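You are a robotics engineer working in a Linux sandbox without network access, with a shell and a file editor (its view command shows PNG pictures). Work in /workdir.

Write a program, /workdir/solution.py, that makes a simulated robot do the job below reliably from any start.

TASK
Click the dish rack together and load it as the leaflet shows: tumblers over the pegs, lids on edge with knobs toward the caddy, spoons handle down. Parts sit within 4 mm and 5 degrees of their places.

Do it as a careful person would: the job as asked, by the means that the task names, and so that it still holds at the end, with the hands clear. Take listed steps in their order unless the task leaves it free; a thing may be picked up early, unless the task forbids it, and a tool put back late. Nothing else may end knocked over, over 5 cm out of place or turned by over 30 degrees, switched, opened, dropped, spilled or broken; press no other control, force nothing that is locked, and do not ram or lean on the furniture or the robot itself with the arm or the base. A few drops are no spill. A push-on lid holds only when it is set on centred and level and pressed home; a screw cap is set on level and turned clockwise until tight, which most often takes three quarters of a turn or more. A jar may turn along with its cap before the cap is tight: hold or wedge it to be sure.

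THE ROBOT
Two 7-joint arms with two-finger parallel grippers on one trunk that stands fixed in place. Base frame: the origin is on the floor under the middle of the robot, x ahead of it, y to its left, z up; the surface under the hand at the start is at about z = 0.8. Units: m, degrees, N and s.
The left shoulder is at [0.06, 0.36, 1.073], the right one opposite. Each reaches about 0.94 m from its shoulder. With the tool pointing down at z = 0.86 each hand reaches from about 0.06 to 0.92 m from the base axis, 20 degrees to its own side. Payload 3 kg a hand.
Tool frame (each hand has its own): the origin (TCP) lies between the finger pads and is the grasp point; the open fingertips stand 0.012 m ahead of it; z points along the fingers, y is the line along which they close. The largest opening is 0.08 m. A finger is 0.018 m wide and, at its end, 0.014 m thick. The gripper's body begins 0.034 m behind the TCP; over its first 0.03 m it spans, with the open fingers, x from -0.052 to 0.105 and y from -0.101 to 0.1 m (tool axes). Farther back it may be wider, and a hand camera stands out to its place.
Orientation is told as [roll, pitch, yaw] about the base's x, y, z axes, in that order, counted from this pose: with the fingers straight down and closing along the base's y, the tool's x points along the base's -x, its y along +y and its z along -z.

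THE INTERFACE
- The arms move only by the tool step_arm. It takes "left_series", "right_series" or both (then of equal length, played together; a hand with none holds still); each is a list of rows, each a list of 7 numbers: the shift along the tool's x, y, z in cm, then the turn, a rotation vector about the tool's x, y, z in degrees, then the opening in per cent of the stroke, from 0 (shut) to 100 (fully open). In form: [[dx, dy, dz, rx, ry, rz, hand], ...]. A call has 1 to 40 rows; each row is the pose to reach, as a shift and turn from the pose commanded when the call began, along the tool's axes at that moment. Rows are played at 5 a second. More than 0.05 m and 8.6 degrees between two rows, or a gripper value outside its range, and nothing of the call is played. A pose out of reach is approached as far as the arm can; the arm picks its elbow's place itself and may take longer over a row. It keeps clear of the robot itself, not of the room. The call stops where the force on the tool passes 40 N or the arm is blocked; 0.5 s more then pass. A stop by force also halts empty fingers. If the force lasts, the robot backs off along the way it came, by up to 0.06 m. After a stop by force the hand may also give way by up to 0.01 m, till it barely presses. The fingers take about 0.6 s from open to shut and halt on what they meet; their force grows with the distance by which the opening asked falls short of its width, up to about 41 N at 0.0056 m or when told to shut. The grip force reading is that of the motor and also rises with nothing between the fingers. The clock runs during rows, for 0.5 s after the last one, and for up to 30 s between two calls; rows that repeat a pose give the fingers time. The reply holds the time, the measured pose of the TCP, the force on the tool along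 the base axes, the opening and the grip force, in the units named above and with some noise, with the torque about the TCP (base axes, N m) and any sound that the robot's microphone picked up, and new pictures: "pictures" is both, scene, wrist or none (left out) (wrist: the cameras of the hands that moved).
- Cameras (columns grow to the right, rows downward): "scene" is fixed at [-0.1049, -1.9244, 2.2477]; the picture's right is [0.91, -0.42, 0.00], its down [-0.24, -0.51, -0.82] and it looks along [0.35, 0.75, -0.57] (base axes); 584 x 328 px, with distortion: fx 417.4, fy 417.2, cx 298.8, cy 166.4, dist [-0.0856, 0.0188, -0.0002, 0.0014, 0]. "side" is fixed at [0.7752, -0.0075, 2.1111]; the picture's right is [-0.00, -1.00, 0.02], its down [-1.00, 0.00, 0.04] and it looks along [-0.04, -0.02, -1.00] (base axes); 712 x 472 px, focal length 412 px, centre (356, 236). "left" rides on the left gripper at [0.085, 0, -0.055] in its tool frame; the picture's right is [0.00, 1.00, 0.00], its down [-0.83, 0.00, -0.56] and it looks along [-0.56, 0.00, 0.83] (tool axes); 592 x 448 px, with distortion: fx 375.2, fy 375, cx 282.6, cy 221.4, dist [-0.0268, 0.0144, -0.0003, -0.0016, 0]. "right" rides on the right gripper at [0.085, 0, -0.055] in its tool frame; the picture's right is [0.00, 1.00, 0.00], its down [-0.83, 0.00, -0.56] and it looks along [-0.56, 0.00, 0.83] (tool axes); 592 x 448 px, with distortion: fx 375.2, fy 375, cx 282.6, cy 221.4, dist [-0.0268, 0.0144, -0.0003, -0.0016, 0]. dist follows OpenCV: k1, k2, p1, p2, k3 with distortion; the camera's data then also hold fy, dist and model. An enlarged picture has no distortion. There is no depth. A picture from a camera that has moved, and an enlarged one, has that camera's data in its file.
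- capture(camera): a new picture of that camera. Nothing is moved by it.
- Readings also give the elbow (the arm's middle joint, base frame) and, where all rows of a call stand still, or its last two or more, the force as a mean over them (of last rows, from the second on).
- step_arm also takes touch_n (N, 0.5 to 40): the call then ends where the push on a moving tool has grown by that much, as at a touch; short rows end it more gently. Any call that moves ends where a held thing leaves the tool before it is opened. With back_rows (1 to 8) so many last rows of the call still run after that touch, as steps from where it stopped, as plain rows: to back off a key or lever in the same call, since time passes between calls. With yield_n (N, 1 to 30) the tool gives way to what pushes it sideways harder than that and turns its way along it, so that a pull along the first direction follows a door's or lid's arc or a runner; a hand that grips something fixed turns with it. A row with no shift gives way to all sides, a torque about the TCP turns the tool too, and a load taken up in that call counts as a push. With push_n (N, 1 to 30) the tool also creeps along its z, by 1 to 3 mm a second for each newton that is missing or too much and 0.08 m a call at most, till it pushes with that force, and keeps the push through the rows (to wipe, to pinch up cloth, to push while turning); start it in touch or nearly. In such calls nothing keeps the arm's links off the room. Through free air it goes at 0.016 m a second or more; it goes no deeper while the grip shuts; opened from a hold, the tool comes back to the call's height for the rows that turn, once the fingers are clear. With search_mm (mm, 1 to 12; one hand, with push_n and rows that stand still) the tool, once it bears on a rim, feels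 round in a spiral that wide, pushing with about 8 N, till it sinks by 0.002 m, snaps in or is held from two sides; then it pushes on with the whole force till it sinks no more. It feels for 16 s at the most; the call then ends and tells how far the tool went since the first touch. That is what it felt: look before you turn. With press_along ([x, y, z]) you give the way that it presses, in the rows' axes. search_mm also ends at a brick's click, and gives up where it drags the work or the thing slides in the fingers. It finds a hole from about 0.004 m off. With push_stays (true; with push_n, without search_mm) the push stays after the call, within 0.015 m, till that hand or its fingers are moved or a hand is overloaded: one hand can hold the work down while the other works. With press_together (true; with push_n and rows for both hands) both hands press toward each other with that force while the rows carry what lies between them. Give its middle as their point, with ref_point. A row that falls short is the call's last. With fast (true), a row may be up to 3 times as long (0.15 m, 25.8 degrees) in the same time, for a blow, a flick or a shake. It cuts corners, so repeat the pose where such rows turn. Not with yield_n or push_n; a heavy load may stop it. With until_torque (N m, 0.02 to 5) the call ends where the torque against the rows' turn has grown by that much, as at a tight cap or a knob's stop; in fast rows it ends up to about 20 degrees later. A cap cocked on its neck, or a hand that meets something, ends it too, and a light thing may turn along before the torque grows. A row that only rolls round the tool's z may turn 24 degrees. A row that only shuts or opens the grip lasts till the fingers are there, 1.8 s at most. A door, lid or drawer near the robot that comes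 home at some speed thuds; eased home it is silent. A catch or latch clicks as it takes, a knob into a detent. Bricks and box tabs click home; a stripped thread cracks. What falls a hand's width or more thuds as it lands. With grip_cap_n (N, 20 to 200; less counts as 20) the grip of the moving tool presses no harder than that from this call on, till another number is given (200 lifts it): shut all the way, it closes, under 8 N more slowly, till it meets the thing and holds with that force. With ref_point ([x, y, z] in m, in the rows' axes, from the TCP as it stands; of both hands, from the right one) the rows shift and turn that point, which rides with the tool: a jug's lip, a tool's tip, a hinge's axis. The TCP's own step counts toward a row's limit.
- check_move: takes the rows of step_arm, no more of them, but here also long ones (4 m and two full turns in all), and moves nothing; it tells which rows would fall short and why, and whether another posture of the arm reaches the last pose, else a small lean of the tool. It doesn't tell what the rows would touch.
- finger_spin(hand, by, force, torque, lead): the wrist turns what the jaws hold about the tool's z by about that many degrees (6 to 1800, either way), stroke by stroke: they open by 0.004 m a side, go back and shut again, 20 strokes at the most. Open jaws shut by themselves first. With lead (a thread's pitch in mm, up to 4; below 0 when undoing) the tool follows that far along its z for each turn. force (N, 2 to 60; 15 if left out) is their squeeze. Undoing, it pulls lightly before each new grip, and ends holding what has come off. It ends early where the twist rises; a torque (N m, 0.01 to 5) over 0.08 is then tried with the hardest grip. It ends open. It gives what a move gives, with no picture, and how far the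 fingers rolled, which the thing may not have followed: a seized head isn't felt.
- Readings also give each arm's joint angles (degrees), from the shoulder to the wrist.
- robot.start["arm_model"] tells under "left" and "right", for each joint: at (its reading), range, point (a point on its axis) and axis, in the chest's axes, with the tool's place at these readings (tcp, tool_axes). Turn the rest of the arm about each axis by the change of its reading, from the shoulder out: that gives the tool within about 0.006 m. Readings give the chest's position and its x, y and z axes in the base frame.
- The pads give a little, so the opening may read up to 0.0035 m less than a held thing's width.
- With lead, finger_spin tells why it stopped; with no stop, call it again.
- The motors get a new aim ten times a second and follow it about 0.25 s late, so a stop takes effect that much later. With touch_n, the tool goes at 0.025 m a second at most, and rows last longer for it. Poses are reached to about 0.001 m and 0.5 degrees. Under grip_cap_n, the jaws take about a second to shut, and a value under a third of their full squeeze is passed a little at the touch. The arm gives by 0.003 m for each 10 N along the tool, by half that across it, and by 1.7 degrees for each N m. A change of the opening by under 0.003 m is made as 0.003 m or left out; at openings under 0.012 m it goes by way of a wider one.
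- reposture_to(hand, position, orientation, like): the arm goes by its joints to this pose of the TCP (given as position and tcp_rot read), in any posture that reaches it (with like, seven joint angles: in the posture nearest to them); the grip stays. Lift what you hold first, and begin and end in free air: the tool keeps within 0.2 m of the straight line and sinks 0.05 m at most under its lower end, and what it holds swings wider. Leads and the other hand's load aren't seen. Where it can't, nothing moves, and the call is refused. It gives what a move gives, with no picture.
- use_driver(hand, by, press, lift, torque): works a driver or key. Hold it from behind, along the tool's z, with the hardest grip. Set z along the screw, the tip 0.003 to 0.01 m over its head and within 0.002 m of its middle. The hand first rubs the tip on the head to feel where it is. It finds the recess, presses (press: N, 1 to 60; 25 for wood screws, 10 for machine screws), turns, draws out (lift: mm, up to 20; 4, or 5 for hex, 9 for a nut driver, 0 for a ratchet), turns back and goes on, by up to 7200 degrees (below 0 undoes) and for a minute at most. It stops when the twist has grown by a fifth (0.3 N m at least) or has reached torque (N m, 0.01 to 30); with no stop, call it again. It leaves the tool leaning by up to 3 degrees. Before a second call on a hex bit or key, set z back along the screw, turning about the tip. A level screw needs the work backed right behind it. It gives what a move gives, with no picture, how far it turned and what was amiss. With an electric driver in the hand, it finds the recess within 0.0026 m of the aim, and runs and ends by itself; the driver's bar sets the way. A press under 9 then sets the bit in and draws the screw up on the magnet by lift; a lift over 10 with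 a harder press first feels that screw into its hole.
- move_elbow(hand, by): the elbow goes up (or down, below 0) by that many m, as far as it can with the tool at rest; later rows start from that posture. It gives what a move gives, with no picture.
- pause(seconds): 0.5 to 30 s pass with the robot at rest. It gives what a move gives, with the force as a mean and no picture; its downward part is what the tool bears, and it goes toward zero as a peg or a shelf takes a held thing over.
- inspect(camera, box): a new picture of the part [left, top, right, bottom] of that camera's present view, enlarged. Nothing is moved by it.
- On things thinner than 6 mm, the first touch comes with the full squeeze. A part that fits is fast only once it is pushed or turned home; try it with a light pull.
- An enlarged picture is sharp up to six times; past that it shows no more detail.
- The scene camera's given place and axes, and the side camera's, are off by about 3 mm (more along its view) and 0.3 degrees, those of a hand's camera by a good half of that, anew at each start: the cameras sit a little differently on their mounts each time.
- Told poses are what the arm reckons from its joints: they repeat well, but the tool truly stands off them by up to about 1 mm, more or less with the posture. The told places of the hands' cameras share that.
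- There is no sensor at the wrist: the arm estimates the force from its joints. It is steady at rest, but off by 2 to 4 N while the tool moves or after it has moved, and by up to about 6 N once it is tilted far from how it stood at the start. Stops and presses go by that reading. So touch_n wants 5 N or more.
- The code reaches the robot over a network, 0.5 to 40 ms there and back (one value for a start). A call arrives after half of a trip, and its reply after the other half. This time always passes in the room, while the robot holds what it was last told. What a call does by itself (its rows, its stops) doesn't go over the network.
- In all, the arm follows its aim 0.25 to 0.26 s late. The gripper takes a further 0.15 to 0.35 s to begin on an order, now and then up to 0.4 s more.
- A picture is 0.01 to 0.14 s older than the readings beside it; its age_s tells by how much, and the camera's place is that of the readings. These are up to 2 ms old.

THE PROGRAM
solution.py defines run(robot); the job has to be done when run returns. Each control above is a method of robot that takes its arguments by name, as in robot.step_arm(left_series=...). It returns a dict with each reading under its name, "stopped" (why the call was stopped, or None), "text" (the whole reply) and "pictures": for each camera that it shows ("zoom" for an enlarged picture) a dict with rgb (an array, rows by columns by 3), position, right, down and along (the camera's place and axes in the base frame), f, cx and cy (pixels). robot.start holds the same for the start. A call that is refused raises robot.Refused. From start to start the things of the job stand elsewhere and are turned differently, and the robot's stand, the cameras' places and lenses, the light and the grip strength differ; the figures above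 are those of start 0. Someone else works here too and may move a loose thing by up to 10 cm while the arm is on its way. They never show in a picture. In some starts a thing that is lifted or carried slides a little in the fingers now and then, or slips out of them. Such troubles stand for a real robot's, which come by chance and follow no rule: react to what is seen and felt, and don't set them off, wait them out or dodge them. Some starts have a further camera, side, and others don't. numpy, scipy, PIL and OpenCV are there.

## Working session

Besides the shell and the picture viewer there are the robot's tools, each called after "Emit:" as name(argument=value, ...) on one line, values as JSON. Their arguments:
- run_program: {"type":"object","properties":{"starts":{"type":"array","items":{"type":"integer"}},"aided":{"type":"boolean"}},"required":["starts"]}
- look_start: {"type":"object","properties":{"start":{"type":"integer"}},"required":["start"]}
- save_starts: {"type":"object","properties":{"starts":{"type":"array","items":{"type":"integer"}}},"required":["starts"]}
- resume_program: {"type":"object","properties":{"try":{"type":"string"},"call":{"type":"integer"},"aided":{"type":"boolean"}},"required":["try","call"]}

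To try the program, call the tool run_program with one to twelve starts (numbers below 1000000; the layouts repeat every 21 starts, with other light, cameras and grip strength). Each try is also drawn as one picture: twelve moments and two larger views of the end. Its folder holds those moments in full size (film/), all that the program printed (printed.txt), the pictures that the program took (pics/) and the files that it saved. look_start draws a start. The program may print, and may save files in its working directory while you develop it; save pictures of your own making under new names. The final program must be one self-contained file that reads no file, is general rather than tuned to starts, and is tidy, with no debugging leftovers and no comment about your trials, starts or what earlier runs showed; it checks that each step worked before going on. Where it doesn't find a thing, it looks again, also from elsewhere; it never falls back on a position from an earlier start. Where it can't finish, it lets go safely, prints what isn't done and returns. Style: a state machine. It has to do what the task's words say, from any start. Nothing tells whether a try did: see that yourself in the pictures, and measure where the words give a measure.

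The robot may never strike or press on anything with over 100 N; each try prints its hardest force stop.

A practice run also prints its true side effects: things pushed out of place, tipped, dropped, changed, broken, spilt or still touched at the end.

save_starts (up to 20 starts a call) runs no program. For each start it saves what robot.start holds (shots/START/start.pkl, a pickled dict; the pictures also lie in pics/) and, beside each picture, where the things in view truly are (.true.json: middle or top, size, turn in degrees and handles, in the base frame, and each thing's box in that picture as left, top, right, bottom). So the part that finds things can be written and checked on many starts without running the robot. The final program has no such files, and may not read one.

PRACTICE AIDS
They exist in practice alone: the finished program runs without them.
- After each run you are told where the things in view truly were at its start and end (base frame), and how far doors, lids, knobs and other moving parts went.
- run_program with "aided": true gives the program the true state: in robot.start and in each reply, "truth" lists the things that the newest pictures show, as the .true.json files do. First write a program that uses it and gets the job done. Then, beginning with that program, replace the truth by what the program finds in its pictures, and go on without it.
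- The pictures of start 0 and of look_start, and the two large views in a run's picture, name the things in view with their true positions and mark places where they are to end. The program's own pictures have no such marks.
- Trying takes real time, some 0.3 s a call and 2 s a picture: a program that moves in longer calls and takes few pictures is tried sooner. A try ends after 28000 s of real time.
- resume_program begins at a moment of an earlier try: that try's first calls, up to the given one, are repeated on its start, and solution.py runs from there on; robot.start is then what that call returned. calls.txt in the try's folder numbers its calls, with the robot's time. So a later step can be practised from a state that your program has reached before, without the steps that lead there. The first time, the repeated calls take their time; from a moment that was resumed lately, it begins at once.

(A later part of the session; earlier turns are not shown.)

```bash
cd /workdir && cat dev/wrap.py dev/drop.py dev/e23.py; cat dev/land.py dev/offl.py dev/rec.py; for s in 0 1 2 3 5 8 10 12; do echo "== $s"; cat runs/035_start$s/printed.txt | head -50; done
```

```text
# ================= development wrapper (not part of the final program)
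import os as _os, pickle as _pickle, time as _time, zlib as _zlib, traceback as _tb
RESUME = THINGS = EXP = None
_os.makedirs('rec', exist_ok=True)
_log = open('log.txt', 'w')
def LOG(*a): _log.write(' '.join(str(x) for x in a) + '\n'); _log.flush()
def R1(v, k=1000): return '[' + ' '.join('%.1f' % (x * k) for x in v) + ']'
KINDS = {k.name: k for k in list(globals().values()) if isinstance(k, Kind)}
KINDS['mat with the leaflet behind it'] = MAT
class Spy:
    def __init__(s, robot): s._r = robot; s.start = robot.start; s.Refused = robot.Refused; s.n = 0; s.truth = []; s.t = 0
    def __getattr__(s, name):
        def f(**kw):
            try: l = getattr(s._r, name)(**kw)
            except s.Refused as e:
                LOG('  REFUSED', name, str(e)[:300]); raise
            s.n += 1; s.t = l.get('time_s', s.t)
            if 'truth' in l and l.get('pictures'): s.truth = l['truth']
            h = kw.get('hand') or ('left' if 'left_series' in kw else 'right' if 'right_series' in kw else None)
            if h:
                extra = [x[:200] for x in l['text'].split('\n') if not x.startswith(('left_', 'right_', 'chest', 'time_s', 'pictures', 'left joints', 'right joints', 'stops so far', 'truth'))]
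                LOG(f"  #{s.n} t={l['time_s']} {h[0]} {name[:4]} p={l[h+'_position']} r={l[h+'_tcp_rot']} F={l[h+'_force']} w={l[h+'_grip_width']}", *extra)
                if any('heard' in x and 'snap' not in x for x in extra): print(f'  #{s.n}', *[x[:40] for x in extra])
            return l
        return f
_look = Arm.look
def look(self):
    v = _look(self); v.n = self.cell.robot.n; v.truth = self.cell.robot.truth; v.tool = self.T; return v
Arm.look = look
def pack(v):
    d = dict(v.__dict__); d['arm'] = v.arm.side; d['tone'] = v.arm.table_tone; d['mount'] = v.arm.mount
    d['robot_depth'] = _zlib.compress(v.robot_depth.astype(np.float16).tobytes()); d['rgb'] = cv2.imencode('.png', v.rgb)[1]; return d
_fit, _seen, TAG = fit, set(), ['']
def fit(views, guesses, others=(), exact=None, **kw):
    out = _fit(views, guesses, others, exact, **kw)
    if TAG[0] != 'survey':
        if views[0].n not in _seen:
            _seen.add(views[0].n)
            _pickle.dump(dict(views=[pack(v) for v in views], guesses=[([(t.kind.name, t.T) for t in g.things], g.slack, g.frame) for g in guesses],
                              others=[(t.kind.name, t.T) for t in others if all(t not in g.things for g in guesses)], exact=exact is not None),
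                         open(f'rec/{views[0].n:04d}_{TAG[0]}_{guesses[0].things[0].kind.name.split()[-1]}.pkl', 'wb'))
        txt = []
        for g, m in zip(guesses, out):
            d = untwist(inv(g.frame) @ m.move @ g.frame); txt.append(f'{g.things[0].kind.name} {R1(d[:3])} {R1(d[3:], 57.3)} s={m.support:.2f} n={int(100*m.weakest)}')
        LOG(f'    fit@{views[0].n}', TAG[0], ' | '.join(txt))
    return out
_Scan = Scan
class Scan(_Scan):
    def __init__(s, views, *a, **k):
        _pickle.dump(dict(views=[pack(v) for v in views], guesses=[], others=[(t.kind.name, t.T) for t in a[0]], exact=False), open(f'rec/{views[0].n:04d}_survey.pkl', 'wb'))
        _Scan.__init__(s, views, *a, **k)
class DevJob(Job):
    def note(s, *a): print(*a); LOG(*a)
    def save(s):
        c = s.cell
        _pickle.dump(dict(things=[(t.kind.name, t.T) for t in c.things], seats=[c.things.index(x.thing) if x.thing else None for x in s.seats],
                          arms=[(a.mount, a.table_tone, a.opening) for a in c.arms], start={k: v for k, v in s.start0.items() if k != 'pictures'}),
                     open(f'rec/state{c.robot.n:04d}.pkl', 'wb'))
for _name in [n for n, f in vars(Job).items() if callable(f) and n in 'survey choose approach grasp carry set_down align insert release check recover put_aside inspect finish'.split()]:
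    def _wrap(name):
        def state(s):
            TAG[0] = name; LOG('STATE', name, s.seat.name if s.seat else '')
            if name == 'choose': s.save()
            t = _time.time()
            seat = s.seat
            try: nxt = getattr(Job, name)(s)
            except Trouble as e: LOG('TROUBLE', e); print(f'#{s.cell.robot.n}', s.seat.name if s.seat else '', end=' '); raise
            if name == 'survey': s.note('survey', s.surveys, 'missing', [k.name for k in SEARCH_ORDER if sum(t.kind is k for t in s.cell.things) < sum(x.kind is k for x in s.seats)]); LOG(*[f'{t.kind.name}{R1(t.middle)}{heading(t.T):.0f}' for t in s.cell.things])
            if name == 'choose' and s.move and nxt == s.approach:
                m = s.move; s.head = f"#{s.cell.robot.n} {s.seat.name}{' PARK' if s.parks else ''} {m.arm.side[0]}{[g is m.grip for g in [*m.thing.kind.grips, *m.thing.kind.spares]].index(True)}/{m.cost:.0f}{' scoop%.0f' % apart(m.take.grip.T, m.grip.T)[1] if m.take.heave.any() else ''}"; (s.note if m.thing.fallen else LOG)(s.head, R1(m.thing.middle), R1(m.end[:3, 3]))
            if name == 'check':
                th = s.move.thing
                if seat.carrier and not s.parks:
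                    d = carry(inv(seat.carrier.thing.T), th.middle) - carry(seat.offset, th.kind.solid.middle)
                    (LOG if seat.thing else s.note)(s.head, R1(d), '%.1f' % seat.miss(th)[1], '' if seat.thing else 'REJECTED')
                else: LOG(s.head, R1(th.middle[:2]), '%.0f' % heading(th.T))
            if name == 'insert' and nxt == s.align: s.note(f'#{s.cell.robot.n} jam', seat.name)
            return nxt
        state.__name__ = name
        return state
    setattr(DevJob, _name, _wrap(_name))
def run(robot):
    spy = Spy(robot); t0 = _time.time(); cv2.setNumThreads(1)
    try:
        import ctypes
            for name in ('openblas_set_num_threads', 'openblas_set_num_threads64_', 'scipy_openblas_set_num_threads', 'scipy_openblas_set_num_threads64_'):
                if hasattr(ctypes.CDLL(lib), name): getattr(ctypes.CDLL(lib), name)(1); LOG('one thread', lib, _os.environ.get('OMP_NUM_THREADS'))
    except Exception as e: LOG('threads', e)
    if RESUME:
        d = _pickle.load(open(RESUME, 'rb')); spy.start = d['start']; spy.n = int(RESUME[-8:-4])
    job = DevJob(spy); job.start0 = spy.start
    if RESUME:
        c = job.cell; c.reading = robot.start; c.things = [Thing(KINDS[k], T) for k, T in d['things']]
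        for x, k in zip(job.seats, d['seats']): x.thing = None if k is None else c.things[k]
        if not job.find(STAND): c.things.append(Thing(STAND, job.find(MAT)[0].T @ pose(0.29, 0.34)))
        for a, v in zip(c.arms, d['arms']): a.mount, a.table_tone, a.opening = v
        job.surveys = 1; first = job.survey
        def once(): del job.survey; return job.choose
        job.survey = once
    if THINGS:
        rack = [(x, x.thing) for x in job.seats if x.thing]; hold = job.find(HOLDER)
        c.things = [Thing(KINDS[k], T) for k, T in _pickle.load(open(THINGS, 'rb'))]
        for x, old in rack: x.thing = min(job.find(old.kind), key=lambda t: norm(t.middle - old.middle))
    (EXP or DevJob.run)(job)
    print('calls', spy.n, 'sim', spy.t, 'real %.0f' % (_time.time() - t0))

# ---- practice only: let go of things in mid carry
DROPS = lambda rng: []      # seat names
STOP_AFTER = STOP_SEAT = None           # end the run after so many surveys
_carry, _survey, _choose = DevJob.carry, DevJob.survey, DevJob.choose
def carry_(s):
    if not hasattr(s, 'rng'):
        s.rng = np.random.default_rng(int(abs(s.start0['left_position'][0] * 1e4 + s.start0['right_position'][1] * 1e7)) + SEED)
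        s.drops = list(DROPS(s.rng))
    if s.seat.name in s.drops and not s.in_doubt:
        s.drops.remove(s.seat.name)
        arm = s.move.arm; route = arm.route(s.move.leave.q_loaded, [])
        legs = np.array([norm(b - a) ** 0.5 for a, b in zip([arm.q] + route, route)])
        at = s.rng.uniform(0.05, 0.85) * legs.sum(); k = int(np.searchsorted(np.cumsum(legs), at)); share = 1 - (np.cumsum(legs)[k] - at) / legs[k]
        for q in route[:k]:
            T = arm.chain.forward(q)[0][0]; s.cell.call('reposture_to', hand=arm.side, position=T[:3, 3].tolist(), orientation=roll_pitch_yaw(T), like=q.tolist())
        n = max(int(np.abs(route[k] - arm.q).max() / 8), 6); u = (1 - np.cos(np.pi * np.arange(1, n + 1) / n)) / 2
        Ts = arm.chain.forward(arm.q + u[:, None] * (route[k] - arm.q))[0]; T0 = arm.chain.forward(arm.q)[0][0]; rows = []
        for T, x in zip(Ts, u):
            d = untwist(inv(T0) @ T); rows.append([*(100 * d[:3]), *np.degrees(d[3:]), 0 if x < share else min(100, 1250 * (s.move.grip.width + 0.008))])
        rows = np.array(rows + rows[-1:] * 3).tolist()
        s.note('DROP', s.seat.name, f'leg {k + 1}/{len(route)} share {share:.2f}', R1(Ts[np.searchsorted(u, share)][:3, 3]))
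        s.cell.call('step_arm', **{arm.side + '_series': rows}, fast=True, pictures='none')
        arm.nudge((0, 0, 0.05)); arm.load = None
        raise Trouble('dropped on purpose')
    return _carry(s)
carry_.__name__ = 'carry'; DevJob.carry = carry_
def choose_(s):
    if STOP_AFTER and s.surveys >= STOP_AFTER or s.seat and s.seat.name == STOP_SEAT: s.save(); return None
    return _choose(s)
choose_.__name__ = 'choose'; DevJob.choose = choose_
def survey_(s):
    nxt = _survey(s)
    return s.choose if STOP_AFTER and s.surveys >= STOP_AFTER else nxt
survey_.__name__ = 'survey'; DevJob.survey = survey_
SEED = 0
DROPS = lambda rng: [('end panel 1', 'end panel 2')[rng.integers(2)]]
STOP_AFTER = 5; STOP_SEAT = 'tumbler 1'
exec(open('/workdir/dev/crop.py').read())
import re
def landing(run, k=-1, half=0.24, size=250, n=2, z=0.84):
    txt=open(f'runs/{run}/printed.txt').read(); p=[float(x)/1000 for x in re.findall(r'DROP.*\[(.*)\]',txt)[k][0:].split()]; p[2]=z
    views=loadrec(sorted(glob.glob(f'runs/{run}/rec/*survey*'))[k])[0]
    views=sorted(views,key=lambda v:norm(v.project(np.array([p]))[0]-v.centre))[:n]; out=[]
    for v in views:
        uv=v.project(np.array([p]))[0]; r=half*v.focal[0]/v.local(np.array([p]))[0,2]
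        M=np.array([[size/2/r,0,size/2-uv[0]*size/2/r],[0,size/2/r,size/2-uv[1]*size/2/r]])
        im=cv2.warpAffine(v.rgb,M,(size,size),flags=cv2.INTER_AREA)[...,::-1].copy(); cv2.putText(im,run[9:],(4,20),0,0.7,(0,255,255),2); out.append(im)
    return out
if __name__=='__main__' and sys.argv[0].endswith('land.py'):
    grid(sum((landing(d[5:]) for d in sorted(glob.glob(f'runs/{sys.argv[1]}_*'),key=lambda d:int(d.split('start')[1]))),[]),6,'v/c.png')
exec(open("dev/why.py").read())
def R1(v,k=1000): return "["+" ".join("%.1f"%(x*k) for x in v)+"]"
def fallen(run_,k=1):
    st=pickle.load(open(sorted(glob.glob(f'runs/{run_}/rec/state*'))[0],'rb'))
    class R: start=st['start']
    cell=Cell(R); cell.things=[Thing(kinds[k_],T) for k_,T in pickle.load(open(f'sv/fall_{run_}_{k}.pkl','rb'))]
    return cell
exec(open('/workdir/dev/fake.py').read())
import zlib,os
KINDS={k.name:k for k in list(globals().values()) if isinstance(k,Kind)}
KINDS['mat with the leaflet behind it'] = MAT
class A: pass
def loadrec(path):
    d=pickle.load(open(path,'rb')); arms={}; views=[]
    for p in d['views']:
        v=View.__new__(View); v.__dict__.update(p)
        a=arms.setdefault(p['arm'],A()); a.side=p['arm']; a.mount=p['mount']; a.table_tone=p['tone']; v.arm=a
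        v.rgb=cv2.imdecode(p['rgb'],1); v.robot_depth=np.frombuffer(zlib.decompress(p['robot_depth']),np.float16).reshape(v.height,v.width).astype(np.float32); views.append(v)
    guesses=[Guess([Thing(KINDS[k],T) for k,T in th],sl,fr) for th,sl,fr in d['guesses']]
    return views,guesses,[Thing(KINDS[k],T) for k,T in d['others']],views[0] if d['exact'] else None
def R1(v,k=1000): return '['+' '.join('%.1f'%(x*k) for x in v)+']'
def show(paths,out='v/rec.png',cols=2,scale=0.6,refit=True):
    ims=[]
    for path in paths:
        views,gs,others,exact=loadrec(path); ms=fit(views,gs,others,exact)
        ths=[Thing(t.kind,(m.move if refit else np.eye(4))@t.T) for g,m in zip(gs,ms) for t in g.things]
        for v in views:
            im=overlay(v,[(t.kind,t.T,others+[o for o in ths if o is not t]) for t in ths])[...,::-1].copy()
            cv2.putText(im,os.path.basename(path)[:-4]+' '+v.arm.side+' '+' '.join('%.2f'%m.support for m in ms),(8,30),0,1,(0,255,255),2); ims.append(cv2.resize(im,None,fx=scale,fy=scale,interpolation=cv2.INTER_AREA))
    while len(ims)%cols: ims.append(ims[0]*0)
    cv2.imwrite(out,np.vstack([np.hstack(ims[i:i+cols]) for i in range(0,len(ims),cols)]))
if __name__=='__main__' and sys.argv[0].endswith('rec.py'):
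    run_,cols,scale,*ns=sys.argv[1:]
    show([glob.glob(f'/workdir/runs/{run_}_*/rec/{int(n):04d}_*')[0] for n in ns],cols=int(cols),scale=float(scale))
== 0
survey 1 missing []
DROP end panel 1 leg 2/2 share 0.60 [754.3 147.8 1009.0]
carry: the panel has left the hand
survey 2 missing []
#102 end panel 1 PARK l18/12 scoop55 [781.0 182.9 827.3] [635.0 142.0 900.0]
#121 end panel 1 l3/2 [638.3 202.7 900.0] [776.5 148.0 829.0]
Not done: tumbler 1, tumbler 2, tumbler 3, tumbler 4, tumbler 5, tumbler 6, basket, lid 1, lid 2, lid 3, lid 4, caddy, spoon 1, spoon 2, spoon 3, spoon 4, spoon 5
calls 188 sim 295.4 real 663
== 1
survey 1 missing []
DROP end panel 2 leg 1/3 share 0.42 [594.7 74.7 992.7]
carry: the panel has left the hand
survey 2 missing []
#135 end panel 2 PARK r12/6 scoop55 [630.0 26.0 842.6] [460.0 245.0 818.0]
  #152 heard: thud, thud
  #153 heard: thud
#154 end panel 2 check: the panel is no longer where it was
survey 3 missing []
#195 end panel 2 choose: no arm can bring a panel to its seat
survey 4 missing ['panel']
survey 5 missing ['panel']
Not done: end panel 2, tumbler 1, tumbler 2, tumbler 3, tumbler 4, tumbler 5, tumbler 6, basket, lid 1, lid 2, lid 3, lid 4, caddy, spoon 1, spoon 2, spoon 3, spoon 4, spoon 5
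calls 275 sim 470.8 real 887
== 2
survey 1 missing []
DROP end panel 1 leg 1/1 share 0.14 [643.0 288.6 998.3]
carry: the panel has left the hand
survey 2 missing ['panel']
survey 3 missing []
#139 end panel 1 PARK l39/9 scoop55 [652.5 212.7 823.8] [661.5 190.9 900.0]
#162 end panel 1 check: the panel is no longer where it was
survey 4 missing ['panel']
survey 5 missing []
Not done: end panel 1, end panel 2, tumbler 1, tumbler 2, tumbler 3, tumbler 4, tumbler 5, tumbler 6, basket, lid 1, lid 2, lid 3, lid 4, caddy, spoon 1, spoon 2, spoon 3, spoon 4, spoon 5
calls 241 sim 423.4 real 813
== 3
survey 1 missing []
DROP end panel 1 leg 2/2 share 0.48 [660.0 119.8 1026.5]
  #58 heard: thud
carry: the panel has left the hand
survey 2 missing []
#101 end panel 1 PARK l36/6 scoop42 [663.5 88.7 832.2] [785.0 120.0 818.0]
#119 end panel 1 check: the panel is no longer where it was
survey 3 missing []
#179 jam end panel 1
#188 jam end panel 1
#197 jam end panel 1
#206 jam end panel 1
#215 jam end panel 1
#223 end panel 1 insert: the panel doesn't go into its seat
survey 4 missing []
#272 end panel 1 PARK l12/7 scoop55 [789.7 105.5 824.9] [635.0 120.0 818.0]
Not done: tumbler 1, tumbler 2, tumbler 3, tumbler 4, tumbler 5, tumbler 6, basket, lid 1, lid 2, lid 3, lid 4, caddy, spoon 1, spoon 2, spoon 3, spoon 4, spoon 5
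calls 354 sim 524.7 real 1020
== 5
survey 1 missing []
DROP end panel 1 leg 1/1 share 0.49 [692.6 171.8 1001.6]
carry: the panel has left the hand
survey 2 missing []
#120 jam end panel 1
#129 jam end panel 1
#138 jam end panel 1
#147 jam end panel 1
#156 jam end panel 1
#164 end panel 1 insert: the panel doesn't go into its seat
survey 3 missing []
#231 jam end panel 1
#240 jam end panel 1
#249 jam end panel 1
#258 jam end panel 1
#267 jam end panel 1
#275 end panel 1 insert: the panel doesn't go into its seat
survey 4 missing []
#342 jam end panel 1
#351 jam end panel 1
#360 jam end panel 1
#369 jam end panel 1
#378 jam end panel 1
#386 end panel 1 insert: the panel doesn't go into its seat
survey 5 missing []
Not done: end panel 1, end panel 2, tumbler 1, tumbler 2, tumbler 3, tumbler 4, tumbler 5, tumbler 6, basket, lid 1, lid 2, lid 3, lid 4, caddy, spoon 1, spoon 2, spoon 3, spoon 4, spoon 5
calls 434 sim 559.1 real 999
== 8
survey 1 missing []
DROP end panel 1 leg 1/2 share 0.15 [610.1 207.9 1002.3]
carry: the panel has left the hand
survey 2 missing []
#99 end panel 1 l2/2 [610.0 210.8 893.2] [760.8 79.7 829.0]
Not done: tumbler 1, tumbler 2, tumbler 3, tumbler 4, tumbler 5, tumbler 6, basket, lid 1, lid 2, lid 3, lid 4, caddy, spoon 1, spoon 2, spoon 3, spoon 4, spoon 5
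calls 165 sim 255.5 real 495
== 10
survey 1 missing []
DROP end panel 2 leg 1/2 share 0.89 [557.1 84.6 1115.0]
  #93 heard: thud
carry: the panel has left the hand
survey 2 missing []
#134 end panel 2 choose: no arm can bring a panel to its seat
survey 3 missing []
#172 end panel 2 choose: no arm can bring a panel to its seat
survey 4 missing []
#210 end panel 2 choose: no arm can bring a panel to its seat
survey 5 missing []
Not done: end panel 2, tumbler 1, tumbler 2, tumbler 3, tumbler 4, tumbler 5, tumbler 6, basket, lid 1, lid 2, lid 3, lid 4, caddy, spoon 1, spoon 2, spoon 3, spoon 4, spoon 5
calls 248 sim 392.8 real 778
== 12
survey 1 missing []
DROP end panel 2 leg 1/3 share 0.89 [603.3 150.0 1073.6]
  #95 heard: thud
carry: the panel has left the hand
survey 2 missing []
#138 end panel 2 PARK r33/6 scoop25 [644.2 -35.8 842.8] [610.0 20.0 818.0]
#156 end panel 2 check: the panel is no longer where it was
survey 3 missing ['spoon']
#195 end panel 2 choose: no arm can bring a panel to its seat
survey 4 missing ['spoon']
survey 5 missing ['spoon']
Not done: end panel 2, tumbler 1, tumbler 2, tumbler 3, tumbler 4, tumbler 5, tumbler 6, basket, lid 1, lid 2, lid 3, lid 4, caddy, spoon 1, spoon 2, spoon 3, spoon 4, spoon 5
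calls 271 sim 462.9 real 962
```

```bash
cd /workdir && for p in "1 135 156" "2 139 164" "3 101 121" "12 138 158"; do set -- $p; echo "== $1"; awk -v a="#$2 " -v b="#$3 " 'index($0,a){f=1} f{print} index($0,b){if(f) exit}' runs/035_start$1/log.txt | cut -c1-230; done
```

```text
== 1
  #135 t=201.9 r repo p=[0.3214, -0.5798, 1.2489] r=[0.1, -10.0, -40.0] F=[1.5, -0.2, 0.6] w=0.0797
survey 2 missing []
mat[684.8 -531.4 802.0]-1 leaflet on its stand[1074.5 -431.0 955.0]0 base[760.1 -69.4 829.6]-4 panel[771.8 99.8 885.0]-4 panel holder[560.3 190.0 810.5]116 basket[832.3 323.6 837.3]6 small lid[687.6 -606.3 822.9]1 small lid[692.2 
STATE choose end panel 2
#135 end panel 2 PARK r12/6 scoop55 [630.0 26.0 842.6] [460.0 245.0 818.0]
STATE approach end panel 2
  #136 t=232.7 l repo p=[0.372, 0.4988, 1.2488] r=[0.0, -10.1, 23.9] F=[-0.3, -1.1, -1.0] w=0.0797
  #137 t=235.6 r repo p=[0.5881, -0.1626, 1.2072] r=[10.3, -8.2, 58.1] F=[2.7, 0.2, 1.1] w=0.0797
  #138 t=237.4 r repo p=[0.6773, -0.0224, 0.9585] r=[13.6, -7.5, 89.8] F=[3.0, -1.3, 2.5] w=0.0797
    fit@139 approach panel [0.4 1.5 -0.3] [-0.1 0.1 0.0] s=0.83 n=70
  #140 t=239.4 r step p=[0.6769, -0.0195, 0.8937] r=[13.5, -7.6, 89.8] F=[1.2, -1.1, 0.0] w=0.0497
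    fit@141 approach panel [0.4 -0.2 0.1] [-0.1 0.0 -0.2] s=0.85 n=58
  #142 t=241.4 r step p=[0.6782, -0.0207, 0.8576] r=[13.9, -7.2, 89.2] F=[1.0, 0.2, 1.7] w=0.0497
STATE grasp end panel 2
  #143 t=243.0 r step p=[0.6783, -0.0213, 0.8641] r=[15.9, -7.6, 89.4] F=[1.7, -1.0, 10.7] w=0.0316
  #144 t=245.5 r step p=[0.5917, -0.0295, 0.937] r=[14.2, -7.2, 89.4] F=[1.8, -0.2, 1.0] w=0.0097
  #145 t=246.2 r step p=[0.5914, -0.0302, 0.9479] r=[14.3, -7.2, 89.4] F=[1.3, -0.9, 0.2] w=0.0097
  #146 t=247.1 r step p=[0.5912, -0.0301, 0.9909] r=[14.2, -7.2, 89.4] F=[2.2, -0.1, -0.7] w=0.0097
STATE carry end panel 2
  #147 t=248.7 r repo p=[0.4601, 0.2001, 0.9914] r=[0.2, 0.1, 90.1] F=[0.8, -1.2, 0.7] w=0.0097
STATE set_down end panel 2
    fit@148 set_down panel [-1.9 4.3 -1.1] [-2.4 1.5 -0.4] s=0.81 n=2
  #149 t=249.7 r step p=[0.4596, 0.1982, 0.9642] r=[-0.4, -1.6, 89.6] F=[3.0, -1.2, 1.0] w=0.0097
  #150 t=251.4 r step p=[0.4601, 0.1972, 0.9546] r=[-0.3, -1.8, 89.8] F=[1.3, -1.4, 0.8] w=0.0097 stopped in row 6 (right hand): the force on the tool changed by as much as was asked; the commanded pose now lies on the row's line,
STATE release end panel 2
  #151 t=252.3 r step p=[0.4594, 0.198, 0.9545] r=[-0.3, -1.7, 89.8] F=[1.6, -1.2, -0.2] w=0.0257
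  #152 t=253.8 r step p=[0.4595, 0.1973, 1.0547] r=[-0.3, -1.8, 89.8] F=[2.4, 1.0, -1.5] w=0.0257 heard: thud, thud
  #153 t=255.4 r step p=[0.4594, 0.1973, 1.0549] r=[-0.3, -1.8, 89.8] F=[2.3, 0.9, -1.3] w=0.0799 heard: thud
STATE check end panel 2
    fit@154 check panel [-3.2 2.7 0.0] [0.0 -0.0 1.0] s=0.10 n=9
    fit@154 check panel [-1.8 1.8 1.1] [1.1 -1.3 0.8] s=0.11 n=9
TROUBLE the panel is no longer where it was
STATE recover end panel 2
  #155 t=256.2 r step p=[0.4594, 0.1973, 1.0548] r=[-0.3, -1.8, 89.8] F=[2.3, 0.9, -1.4] w=0.0799
STATE choose end panel 2
STATE survey end panel 2
  #156 t=258.7 r repo p=[0.5944, -0.2096, 1.1375] r=[-12.4, 5.6, 50.6] F=[0.4, 0.1, 2.0] w=0.0799
== 2
  #139 t=247.0 r repo p=[0.3211, -0.5798, 1.2486] r=[0.0, -9.9, -39.9] F=[-1.0, 1.2, 1.1] w=0.0799
survey 3 missing []
mat[673.5 -481.4 802.0]-1 leaflet on its stand[1079.5 -401.0 955.0]0 base[761.2 -79.4 829.1]0 panel holder[568.7 312.9 810.5]107 basket[905.3 352.4 837.9]20 small lid[679.4 -392.6 822.4]0 small lid[683.7 -631.5 822.8]1 large lid[8
STATE choose end panel 1
#139 end panel 1 PARK l39/9 scoop55 [652.5 212.7 823.8] [661.5 190.9 900.0]
STATE approach end panel 1
  #140 t=258.2 r repo p=[0.3215, -0.5796, 1.2486] r=[0.0, -9.8, -39.8] F=[-1.0, 1.3, 1.0] w=0.0799
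  #141 t=261.3 l repo p=[0.6888, 0.3398, 0.9296] r=[-27.8, 8.1, -23.3] F=[-1.2, 0.6, 0.4] w=0.0799
    fit@142 approach panel [0.2 -1.2 -0.4] [0.1 -0.3 -0.1] s=0.92 n=81
  #143 t=262.5 l step p=[0.6691, 0.3133, 0.873] r=[-27.6, 7.8, -23.3] F=[-1.9, 1.4, 1.0] w=0.049
    fit@144 approach panel [0.3 -0.4 -0.2] [0.1 -0.1 -0.0] s=0.89 n=72
  #145 t=264.4 l step p=[0.6592, 0.3001, 0.8419] r=[-27.2, 7.8, -23.3] F=[-1.8, 2.3, 0.4] w=0.049
STATE grasp end panel 1
  #146 t=266.1 l step p=[0.6593, 0.2991, 0.8458] r=[-29.7, 6.8, -23.7] F=[-2.4, 1.7, 6.7] w=0.0364
  #147 t=269.9 l step p=[0.6398, 0.1916, 0.991] r=[-27.0, 7.8, -23.1] F=[-0.4, -0.2, -0.6] w=0.0101
  #148 t=270.6 l step p=[0.6399, 0.1918, 1.0008] r=[-27.0, 7.8, -23.1] F=[0.3, 0.2, -2.2] w=0.0101
  #149 t=271.5 l step p=[0.6404, 0.192, 1.0436] r=[-27.0, 7.8, -23.1] F=[-0.6, -0.2, -1.2] w=0.0101
STATE carry end panel 1
  #150 t=274.0 l repo p=[0.6597, 0.187, 1.0466] r=[-0.4, 45.2, 59.8] F=[-0.9, -0.2, -1.4] w=0.0101
STATE set_down end panel 1
    fit@151 set_down panel [0.2 -3.8 -0.2] [1.4 2.5 0.0] s=0.83 n=11
  #152 t=275.0 l step p=[0.6584, 0.1868, 1.0177] r=[-1.5, 42.6, 58.9] F=[-0.2, 0.2, -1.1] w=0.0101
  #153 t=277.5 l step p=[0.659, 0.1875, 0.9902] r=[-1.3, 42.8, 59.0] F=[-0.4, 2.4, 2.8] w=0.0101
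STATE release end panel 1
  #154 t=279.0 l step p=[0.6588, 0.1874, 0.9902] r=[-1.3, 42.7, 59.0] F=[-0.6, 0.9, -0.4] w=0.0259
  #155 t=280.5 l step p=[0.6585, 0.1873, 1.088] r=[-1.3, 42.6, 59.0] F=[-0.5, 0.4, -0.3] w=0.0259
  #156 t=282.0 l step p=[0.6585, 0.1873, 1.0881] r=[-1.4, 42.7, 59.0] F=[-0.7, 0.5, -0.1] w=0.0797
STATE check end panel 1
    fit@157 check panel [3.9 1.4 0.0] [-0.0 -0.0 0.1] s=0.75 n=12
    fit@157 check panel [2.7 -0.7 0.2] [-0.7 0.4 0.1] s=0.76 n=22
  #158 t=284.7 r repo p=[0.5201, -0.1768, 1.3099] r=[3.9, -26.6, -13.3] F=[-0.9, -0.3, 0.2] w=0.0799
  #159 t=286.8 r repo p=[0.4496, 0.0776, 1.0858] r=[-0.1, -21.0, 19.8] F=[0.2, -0.3, 0.1] w=0.0799
    fit@157 check panel [2.9 -0.3 -0.1] [0.0 -0.0 0.1] s=0.45 n=17
    fit@157 check panel [2.9 -0.3 -0.8] [0.2 -0.1 0.1] s=0.47 n=16
  #161 t=288.6 r repo p=[0.5332, -0.2567, 1.1209] r=[-17.8, -8.8, 21.8] F=[-0.6, 0.4, 1.6] w=0.0799
  #162 t=291.4 r repo p=[0.3216, -0.5792, 1.249] r=[0.1, -10.1, -40.0] F=[-1.2, 0.8, -0.5] w=0.0799
TROUBLE the panel is no longer where it was
STATE recover end panel 1
  #163 t=292.1 l step p=[0.6583, 0.1872, 1.0882] r=[-1.4, 42.7, 59.0] F=[-1.7, 0.7, 0.4] w=0.0797
STATE choose end panel 1
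STATE survey end panel 1
  #164 t=294.7 l repo p=[0.3715, 0.4991, 1.2483] r=[-0.2, -10.0, 23.9] F=[-0.4, 0.2, -0.3] w=0.0797
== 3
  #101 t=163.9 r repo p=[0.3214, -0.5797, 1.2489] r=[0.1, -10.0, -40.1] F=[0.2, 0.4, -0.4] w=0.0799
survey 2 missing []
mat[680.7 -522.2 802.0]-1 leaflet on its stand[1084.5 -461.0 955.0]0 base[760.7 -100.6 829.3]-0 panel holder[509.7 187.8 810.5]80 basket[725.6 358.3 837.9]-3 small lid[686.1 -431.8 822.8]-2 small lid[682.1 -596.9 822.9]0 large lid
STATE choose end panel 1
#101 end panel 1 PARK l36/6 scoop42 [663.5 88.7 832.2] [785.0 120.0 818.0]
STATE approach end panel 1
  #102 t=194.6 r repo p=[0.3216, -0.5798, 1.2489] r=[0.0, -9.9, -39.9] F=[0.3, 0.6, -0.5] w=0.0799
  #103 t=197.9 l repo p=[0.5986, -0.0317, 0.9376] r=[32.2, 0.0, 0.6] F=[0.9, -1.0, -0.6] w=0.0799
    fit@104 approach panel [-0.5 0.7 0.0] [0.1 -0.0 -0.1] s=0.94 n=78
  #105 t=199.1 l step p=[0.5985, 0.0037, 0.884] r=[32.6, -0.2, 0.2] F=[0.5, -1.2, -0.6] w=0.0367
    fit@106 approach panel [0.5 0.0 0.2] [0.1 -0.0 -0.1] s=0.90 n=64
  #107 t=201.1 l step p=[0.5975, 0.0237, 0.8525] r=[32.7, 0.3, 0.2] F=[1.2, -1.4, -1.1] w=0.0367
STATE grasp end panel 1
  #108 t=202.2 l step p=[0.5984, 0.0239, 0.8567] r=[34.2, 0.1, 0.3] F=[1.4, 0.6, 5.8] w=0.0252
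  #109 t=204.8 l step p=[0.5975, 0.0933, 0.9471] r=[32.7, 0.4, 0.2] F=[1.6, -0.7, -2.6] w=0.0101
  #110 t=205.6 l step p=[0.598, 0.0932, 0.9572] r=[32.7, 0.4, 0.3] F=[0.5, -1.2, -2.1] w=0.0101
  #111 t=206.5 l step p=[0.598, 0.0936, 0.9996] r=[32.7, 0.4, 0.2] F=[1.0, -2.0, -2.0] w=0.0101
STATE carry end panel 1
  #112 t=208.4 l repo p=[0.6982, 0.1202, 0.9774] r=[0.2, -18.4, -0.2] F=[1.4, 0.8, -0.5] w=0.0101
STATE set_down end panel 1
    fit@113 set_down panel [0.9 2.9 -3.4] [-1.6 -1.7 0.4] s=0.61 n=14
    fit@113 set_down panel [0.4 2.9 -3.7] [-1.6 -2.4 0.3] s=0.80 n=22
    fit@113 set_down panel [1.0 3.0 -1.9] [-1.4 -0.0 0.3] s=0.45 n=25
    fit@113 set_down panel [0.3 2.9 -3.3] [-1.6 0.7 -0.0] s=0.81 n=18
  #114 t=209.7 l step p=[0.6993, 0.1198, 0.9456] r=[-0.2, -11.1, 0.5] F=[0.8, -0.1, -0.9] w=0.0101
  #115 t=212.2 l step p=[0.6993, 0.1208, 0.9158] r=[-0.1, -10.9, 0.5] F=[1.1, 0.0, -0.6] w=0.0101
STATE release end panel 1
  #116 t=213.3 l step p=[0.6998, 0.1205, 0.916] r=[-0.1, -11.0, 0.5] F=[0.7, 0.2, -0.2] w=0.0259
  #117 t=214.8 l step p=[0.7002, 0.121, 1.016] r=[-0.1, -10.9, 0.5] F=[0.7, 0.4, -0.1] w=0.0259
  #118 t=216.3 l step p=[0.7003, 0.121, 1.0163] r=[-0.1, -10.9, 0.5] F=[0.6, 0.3, 0.0] w=0.0799
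STATE check end panel 1
    fit@119 check panel [2.2 -0.0 -0.0] [-0.1 0.0 1.0] s=0.11 n=7
    fit@119 check panel [1.4 -0.2 1.4] [-0.4 -1.4 0.9] s=0.12 n=10
TROUBLE the panel is no longer where it was
STATE recover end panel 1
  #120 t=217.1 l step p=[0.7003, 0.1211, 1.0163] r=[-0.1, -10.9, 0.5] F=[0.6, 0.3, -0.1] w=0.0799
STATE choose end panel 1
STATE survey end panel 1
  #121 t=219.7 l repo p=[0.3719, 0.4994, 1.2493] r=[0.1, -10.1, 24.1] F=[1.2, -0.3, -0.3] w=0.0799
== 12
  #138 t=206.3 r repo p=[0.3218, -0.5792, 1.2485] r=[-0.1, -10.0, -40.1] F=[0.1, -0.5, -0.3] w=0.08
survey 2 missing []
mat[688.2 -453.8 802.0]2 leaflet on its stand[1084.5 -421.0 955.0]0 base[760.2 -49.1 829.3]-0 panel[760.3 118.7 884.7]0 panel holder[589.6 264.9 810.5]95 basket[907.5 381.1 838.0]10 small lid[689.6 -364.0 823.0]1 small lid[697.2 -
STATE choose end panel 2
#138 end panel 2 PARK r33/6 scoop25 [644.2 -35.8 842.8] [610.0 20.0 818.0]
STATE approach end panel 2
  #139 t=237.0 l repo p=[0.3729, 0.4988, 1.2486] r=[-0.2, -10.1, 24.1] F=[0.0, 1.4, 1.3] w=0.08
  #140 t=240.3 r repo p=[0.7429, -0.175, 0.9412] r=[49.0, -12.3, 32.5] F=[0.2, 0.0, -0.4] w=0.08
    fit@141 approach panel [-0.3 -0.5 -0.1] [-0.1 0.0 -0.2] s=0.94 n=78
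  #142 t=241.5 r step p=[0.7238, -0.1302, 0.8988] r=[49.2, -11.6, 32.4] F=[0.8, 0.2, -1.4] w=0.0271
    fit@143 approach panel [-0.2 0.2 -0.2] [-0.1 0.1 0.2] s=0.95 n=77
  #144 t=243.5 r step p=[0.7134, -0.103, 0.8768] r=[48.8, -11.8, 32.5] F=[-0.7, -0.3, -0.8] w=0.0271
STATE grasp end panel 2
  #145 t=244.6 r step p=[0.713, -0.1025, 0.8795] r=[50.2, -12.1, 32.6] F=[-1.4, 0.3, 2.8] w=0.0174
  #146 t=246.7 r step p=[0.6765, -0.0762, 0.9529] r=[48.7, -12.1, 32.5] F=[1.3, -0.2, -3.3] w=0.0101
  #147 t=247.6 r step p=[0.6763, -0.076, 0.9635] r=[48.8, -12.2, 32.6] F=[1.2, 0.7, -2.8] w=0.0101
  #148 t=248.5 r step p=[0.6771, -0.0765, 1.0061] r=[48.8, -12.1, 32.5] F=[0.5, -0.5, -3.4] w=0.0101
STATE carry end panel 2
  #149 t=252.0 r repo p=[0.6101, -0.0736, 0.976] r=[0.0, 45.1, -90.0] F=[0.6, 0.0, -0.8] w=0.0101
STATE set_down end panel 2
    fit@150 set_down panel [-1.5 1.3 -2.1] [0.3 1.2 1.1] s=0.93 n=87
  #151 t=252.9 r step p=[0.6112, -0.0699, 0.9465] r=[2.8, 43.7, -87.9] F=[1.0, -0.5, -1.4] w=0.0101
  #152 t=255.8 r step p=[0.6122, -0.0715, 0.9208] r=[2.7, 44.3, -88.4] F=[1.4, 0.3, -0.9] w=0.0101 stopped in row 10 (right hand): the force on the tool changed by as much as was asked; the commanded pose now lies on the row's lin
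STATE release end panel 2
  #153 t=256.9 r step p=[0.6123, -0.0712, 0.9212] r=[2.8, 43.5, -88.4] F=[1.2, 0.0, -1.1] w=0.026
  #154 t=258.2 r step p=[0.6119, -0.0713, 1.021] r=[2.7, 43.4, -88.5] F=[0.7, 0.1, -2.0] w=0.026
  #155 t=259.5 r step p=[0.6119, -0.0714, 1.0211] r=[2.7, 43.4, -88.5] F=[0.6, 0.1, -2.0] w=0.08
STATE check end panel 2
    fit@156 check panel [0.6 1.5 -0.0] [0.0 -0.1 0.1] s=0.18 n=16
    fit@156 check panel [-1.3 1.1 -0.3] [-0.3 1.3 0.3] s=0.20 n=19
TROUBLE the panel is no longer where it was
STATE recover end panel 2
  #157 t=260.3 r step p=[0.6119, -0.0714, 1.0211] r=[2.7, 43.4, -88.5] F=[0.6, 0.1, -2.0] w=0.08
STATE choose end panel 2
STATE survey end panel 2
  #158 t=262.9 r repo p=[0.3211, -0.5798, 1.2484] r=[0.1, -9.8, -39.9] F=[-0.1, 0.1, -0.4] w=0.08
```

```bash
cd /workdir && cat dev/drops.py; ls runs | sed 's/_start.*//' | uniq -c | tail -15 | tr '\n' ' '; python dev/drops.py 027 028 029 030 031 2>&1 | tail -40
```

```text
import glob,re,sys
for d in sorted(sum((glob.glob(f'runs/{p}_*') for p in sys.argv[1:]),[])):
    try: L=open(d+'/log.txt').read().split('\n')
    except: continue
    state=seat=''; t0=0; n=0; last=''; out=[]; held=0
    for l in L:
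        m=re.match(r'STATE (\w+) ?(.*)',l)
        if m:
            state,seat=m.groups()
            if state=='grasp': n+=1; t0=None
        m=re.match(r'  #(\d+) t=([\d.]+) (\w) (\w+) p=(\[.*?\])',l)
        if m:
            last=m
            if t0 is None: t0=float(m[2])
        if l.startswith('TROUBLE') and 'left the hand' in l: out.append(f'{seat}:{state}#{last[1]} n={n} dt={float(last[2])-t0:.1f} z={eval(last[5])[2]:.2f}')
        if l.startswith('TROUBLE') and 'slid' in l: out.append(f'{seat}:slid')
    print(d[5:],f'lifts={n}',' | '.join(out))
      1 021       8 022      11 023       1 024       1 025       6 026       1 027      12 028       1 029       1 030      12 031      12 032       1 033       1 034       8 035 027_start10 lifts=12 
028_start11 lifts=20 
028_start12 lifts=21 
028_start13 lifts=20 
028_start15 lifts=22 tumbler 2:grasp#186 n=5 dt=2.2 z=0.95
028_start16 lifts=24 tumbler 3:grasp#171 n=6 dt=2.0 z=0.95
028_start17 lifts=20 
028_start18 lifts=22 
028_start3 lifts=21 
028_start5 lifts=9 tumbler 1:grasp#130 n=4 dt=2.2 z=0.95
028_start7 lifts=1 base:carry#41 n=1 dt=5.3 z=1.17
028_start8 lifts=9 tumbler 3:grasp#175 n=6 dt=2.0 z=0.95
028_start9 lifts=21 
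029_start5 lifts=0 
030_start5 lifts=19 tumbler 5:grasp#276 n=5 dt=1.8 z=0.95 | lid 4:slid
031_start0 lifts=23 tumbler 2:carry#149 n=5 dt=3.4 z=1.05
031_start1 lifts=23 tumbler 5:carry#276 n=9 dt=4.5 z=1.00 | spoon 2:carry#557 n=19 dt=4.0 z=0.97
031_start19 lifts=15 caddy:carry#407 n=15 dt=3.4 z=0.97
031_start20 lifts=21 
031_start23 lifts=21 
031_start25 lifts=21 
031_start26 lifts=20 
031_start31 lifts=22 tumbler 6:grasp#297 n=9 dt=1.9 z=0.95 | lid 4:slid
031_start35 lifts=21 
031_start6 lifts=21 
031_start7 lifts=10 end panel 1:grasp#59 n=2 dt=1.6 z=0.99 | tumbler 1:carry#173 n=5 dt=3.8 z=1.03
031_start8 lifts=23 lid 3:insert#388 n=14 dt=21.2 z=1.05 | lid 4:slid | caddy:set_down#533 n=17 dt=6.5 z=0.91
```

```bash
cd /workdir && cat dev/why.py dev/tumb.py dev/sim.py dev/all9.sh dev/fake.py dev/e24.py; ls sv | head -80
```

```text
exec(open('dev/fake.py').read()); exec(open('dev/top.py').read())
kinds={k.name:k for k in list(globals().values()) if isinstance(k,Kind)}
def stuck(n):
    d=pickle.load(open(f'sv/{n}.pkl','rb'))
    class R: start=d['start']
    cell=Cell(R); cell.things=[Thing(kinds[k],T) for k,T in pickle.load(open(f'/tmp/stuck{n}.pkl','rb'))]
    return cell
def of(cell,k): return [t for t in cell.things if t.kind is k]
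def why(cell,arm,th,g,place):
    T=place@g.T; out=[]
    for name,way in (('up',np.array([0,0,.1])),('back',-.1*T[:3,2])):
        worst=min(((t.kind.solid.distance(carry(inv(t.T),c[0]),0.1)-r).min(),t.kind.name[:6],sh) for sh in (0,.15,.35,.65,1) for c,r in [hand_balls(shifted(T,sh*way)[None],g.opening)] for t in [x for x in cell.things if x is not th]+[Thing(th.kind,place)])
        out.append(f'{name} {worst[0]*1000:.0f} {worst[1]} {worst[2]}')
    q,c=arm.chain.postures(T[None]); links=cell.gaps(*arm.chain.link_balls(q[0]),[th])
    return ' | '.join(out)+f" | wrist {norm(T[:3,3]-0.21*T[:3,2]-arm.chain.shoulder):.2f} ik {c.min():.1f} links {links[c[0].argmin()]*1000:.0f}"
exec(open('/workdir/dev/crop.py').read())
import re
def need(kind): return sum(s.kind is kind for s in leaflet())
def rescan(run_,k,spot=None):
    path=sorted(glob.glob(f'runs/{run_}/rec/*survey*'))[int(k)]; n=int(path[-15:-11])
    views,_,known,_=loadrec(path); t=time.time(); scan=Scan(views,known)
    if not any(x.kind is MAT for x in known): scan.find_furnishings()
    st=[p for p in sorted(glob.glob(f'runs/{run_}/rec/state*')) if int(p[-8:-4])<=n][-1]; d=pickle.load(open(st,'rb'))
    old=[Thing(KINDS[k_],T) for i,(k_,T) in enumerate(d['things']) if i not in d['seats'] and KINDS[k_] in SEARCH_ORDER]
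    if spot is None:
        log=open(f'runs/{run_}/log.txt').read(); i=log.rindex('left the tool',0,log.index(f'  #{n-1} ')) if 'left the tool' in log else log.index('STATE recover')
        spot=np.array(eval(re.findall(r'p=(\[.*?\])',log[:i])[-1])[:2])
    scan.confirm(old); t1=time.time(); lost=[k_.name for k_ in SEARCH_ORDER if need(k_)>sum(x.kind is k_ for x in scan.known)]
    for kind in SEARCH_ORDER: scan.find(kind,need(kind)-sum(x.kind is kind for x in scan.known))
    t2=time.time(); out=[]
    for kind in SEARCH_ORDER:
        if need(kind)>sum(x.kind is kind for x in scan.known):
            n0=len(scan.known); scan.find_fallen(kind,spot)
            if len(scan.known)==n0: out.append(kind.name+' NOT FOUND'); continue
            th=scan.known[-1]; out.append(f"{kind.name} {R1(th.middle)} z{R1(th.T[:3,2],1)} n{R1(th.T[:3,1],1)} low {th.foot[2]*1000-800:.0f} s={fit(views,[Guess([th],ASLANT_SLACK)],scan.known)[0].support:.2f}")
    print(run_,'%.0f %.0f %.0f'%(t1-t,t2-t1,time.time()-t2),lost,*out,flush=True)
    pickle.dump([(t.kind.name,t.T) for t in scan.known],open(f'sv/fall_{run_}_{k}.pkl','wb'))
    return views,scan
if __name__=='__main__' and sys.argv[0].endswith('tumb.py'):
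  for a in sys.argv[1:]: rescan(*a.split(':'))
# kinematic dry run of the whole job on a surveyed layout
exec(open('dev/fake.py').read())
kinds={k.name:k for k in list(globals().values()) if isinstance(k,Kind)}
class Kin:
    class Refused(Exception): pass
    def __init__(s,start): s.start=start; s.l=dict(start); s.job=None; s.calls=0; s.travel=0
    def arm(s,h): return [a for a in s.job.cell.arms if a.side==h][0]
    def put(s,h,q):
        T=s.arm(h).chain.forward(q)[0][0]; s.l=dict(s.l); s.l.update({h+'_position':T[:3,3],h+'_tcp_rot':roll_pitch_yaw(T),h+'_joint angles':q,'stopped':None,'text':'snap'}); s.calls+=1; return s.l
    def reposture_to(s,hand,position,orientation,like): s.travel+=1; a=s.arm(hand); s.top=max(getattr(s,'top',0),a.chain.forward(np.linspace(a.q,like,10))[0][:,2,3].max()); return s.put(hand,np.array(like))
    def step_arm(s,**kw):
        h='left' if 'left_series' in kw else 'right'; a=s.arm(h); T0=a.T; q=a.q[None]
        for r in kw[h+'_series']:
            q,c=a.chain.solve((T0@twist(np.r_[np.array(r[:3])/100,np.radians(r[3:6])]))[None],q,8)
            if not np.isfinite(c[0]): print('   IK short',h)
        s.put(h,q[0]); s.l[h+'_grip_width']=r[6]/1250 if r[6] else s.job.move.grip.width; return s.l
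def fit(views,guesses,*a,**k): return [Match(np.eye(4),1.0,1.0) for g in guesses]
Arm.look=lambda s:None
class Dry(Job):
    def survey(s):
        if s.surveys: return s.finish
        s.surveys=1
        for a in s.cell.arms: s.cell.reading=s.cell.robot.put(a.side,a.home)
        return s.choose
    def carry(s):
        r=s.cell.robot; r.top=0; n=r.travel; x=Job.carry(s); s.log.append('h%d:%d'%(r.top*100-80,r.travel-n)) if len(sys.argv)<3 else 0; return x
    def approach(s):
        m=s.move; s.log.append(f"{s.seat.name[:3]}{'P' if s.parks else ''}:{m.arm.side[0]}{m.thing.kind.grips.index(m.grip) if 0 else [g is m.grip for g in m.thing.kind.grips].index(True)}/{m.cost:.0f}"+(f'@{m.end[0,3]:.2f},{m.end[1,3]:.2f},{heading(m.end):.0f}' if s.parks or not s.seat.carrier else ''))
        return Job.approach(s)
    def finish(s):
        if s.seat:
            k=s.seat.kind; th=[t for t in s.cell.things if t.kind is k and t not in s.rack][0]
            for a in s.cell.arms if len(sys.argv)<3 else ():
                print('   why',s.seat.name,a.side,a.visits(th,k.grips,k.alike([th.T]))[0].min(1).round(0),a.visits(th,k.grips,k.alike([s.seat.T@s.seat.entries[0]]))[0].min(1).round(0) if s.seat.carrier else '')
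            pickle.dump([(t.kind.name,t.T) for t in s.cell.things],open(f'/tmp/stuck{n}.pkl','wb'))
    def post_watcher(s,*a):
        o=s.move.arm.other; q=o.q; Job.post_watcher(s,*a)
        if np.allclose(q,o.q): s.log.append('NOWATCH')
import builtins
def print(*a,**k):
    if not str(a[0]).startswith('The rack'): builtins.print(*[str(x)[:60] for x in a],**k)
for n in map(int,sys.argv[1:]):
    d=pickle.load(open(f'sv/{n}.pkl','rb')); r=Kin(d['start']); j=r.job=Dry(r); j.log=[]; t=time.time()
    j.cell.things=th=[Thing(kinds[k],T) for k,T in pickle.load(open(f'sv/found{n}.pkl','rb'))]
    p=[x for x in th if x.kind is PANEL]; th.append(Thing(HOLDER,pose(*(p[0].middle+p[1].middle)[:2]/2,TABLE,rz=heading(p[0].T))))
    j.run(); print(n,'%.0fs'%(time.time()-t),r.calls,r.travel,*[x for x in j.log if len(sys.argv)<3 or '@' in x or '/' not in x or float(x.split('/')[1])>(7 if 'spo' in x else 4)],flush=True)
export OMP_NUM_THREADS=1 OPENBLAS_NUM_THREADS=1; python $1 0 1 2 3 4 5 6 7 8 9 10 > /tmp/a.txt 2>&1 & python $1 11 12 13 14 15 16 17 18 19 20 > /tmp/b.txt 2>&1; wait; cat /tmp/a.txt /tmp/b.txt
import pickle,glob,json,time,sys
for f in sorted(glob.glob('/workdir/src/*.py')): exec(compile(open(f).read(),f,'exec'))
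exec(open('/workdir/dev/spy.py').read())
np.set_printoptions(precision=3,suppress=True,linewidth=170)
class Fake:
    class Refused(Exception): pass
    def __init__(s,n):
        s.start=pickle.load(open(f'/workdir/shots/{n}/start.pkl','rb')); s.l=dict(s.start)
        s.start['truth']=json.load(open(glob.glob(f'/workdir/shots/{n}/pics/*side.true.json')[0]))['things']
from mont import mont
def load(path):
    d=pickle.load(open(path,'rb'))
    class R: start=d['start']
    cell=Cell(R); views=[unpack(v,cell.arms) for v in d['views']]
    return cell,views,d
RESUME='/workdir/runs/032_start3/rec/state0101.pkl'; THINGS='/workdir/sv/fall_032_start3_1.pkl'
def snap(job, name):
    cv2.imwrite(name + '.png', np.hstack([a.look().rgb for a in job.cell.arms])[..., ::-1])
def EXP(job):
    cell = job.cell; th = min(job.loose(PANEL), key=lambda t: abs(t.T[2, 2]))
    grips = [Grip(pose(rz=turn) @ pose(sx * 0.0898, -0.002, 0.1004, ry=-sx * 29.3) @ pose(rx=-90) @ pose(rz=flip), 0.032, 0.046) for turn in (0, 180) for sx in (-1, 1) for flip in (0, 180)]
    best = []
    for arm in cell.arms:
        cost, vis = arm.visits(th, grips, th.T[None]); print(arm.side, cost.ravel().round(1))
        best += [(cost[k, 0], k, arm, vis[k, 0]) for k in range(len(grips))]
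    c, k, arm, visit = min(best, key=lambda b: b[0])
    job.move = Move(c, arm, th, grips[k], th.T, visit, th.T, visit); job.parks = True
    job.approach(); job.post_watcher(th.middle + (0, 0, 0.05)); snap(job, 'a0')
    arm.set_jaws(0.0); print('w', arm.width, arm.read('grasp_force')); cell.call('pause', seconds=1); print('w', arm.width, arm.read('force')); snap(job, 'a1')
    for n, h in enumerate((0.02, 0.04, 0.06, 0.08)):
        arm.nudge((0, 0, h), pace=0.01); cell.call('pause', seconds=1); print('w', arm.width, arm.read('force'), arm.read('torque')); snap(job, f'a{n + 2}')
    cell.call('pause', seconds=20); print('w', arm.width); snap(job, 'a6')
0.pkl
1.pkl
10.pkl
11.pkl
12.pkl
13.pkl
14.pkl
15.pkl
16.pkl
17.pkl
18.pkl
19.pkl
2.pkl
20.pkl
3.pkl
4.pkl
5.pkl
6.pkl
7.pkl
8.pkl
9.pkl
fall_031_start19_1.pkl
fall_031_start7_3.pkl
fall_032_start0_1.pkl
fall_032_start10_1.pkl
fall_032_start11_1.pkl
fall_032_start12_1.pkl
fall_032_start1_1.pkl
fall_032_start2_1.pkl
fall_032_start3_1.pkl
fall_032_start4_1.pkl
fall_032_start5_1.pkl
fall_032_start6_1.pkl
fall_032_start8_1.pkl
found0.pkl
found1.pkl
found10.pkl
found11.pkl
found12.pkl
found13.pkl
found14.pkl
found15.pkl
found16.pkl
found17.pkl
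found18.pkl
found19.pkl
found2.pkl
found20.pkl
found3.pkl
found4.pkl
found5.pkl
found6.pkl
found7.pkl
found8.pkl
found9.pkl
```

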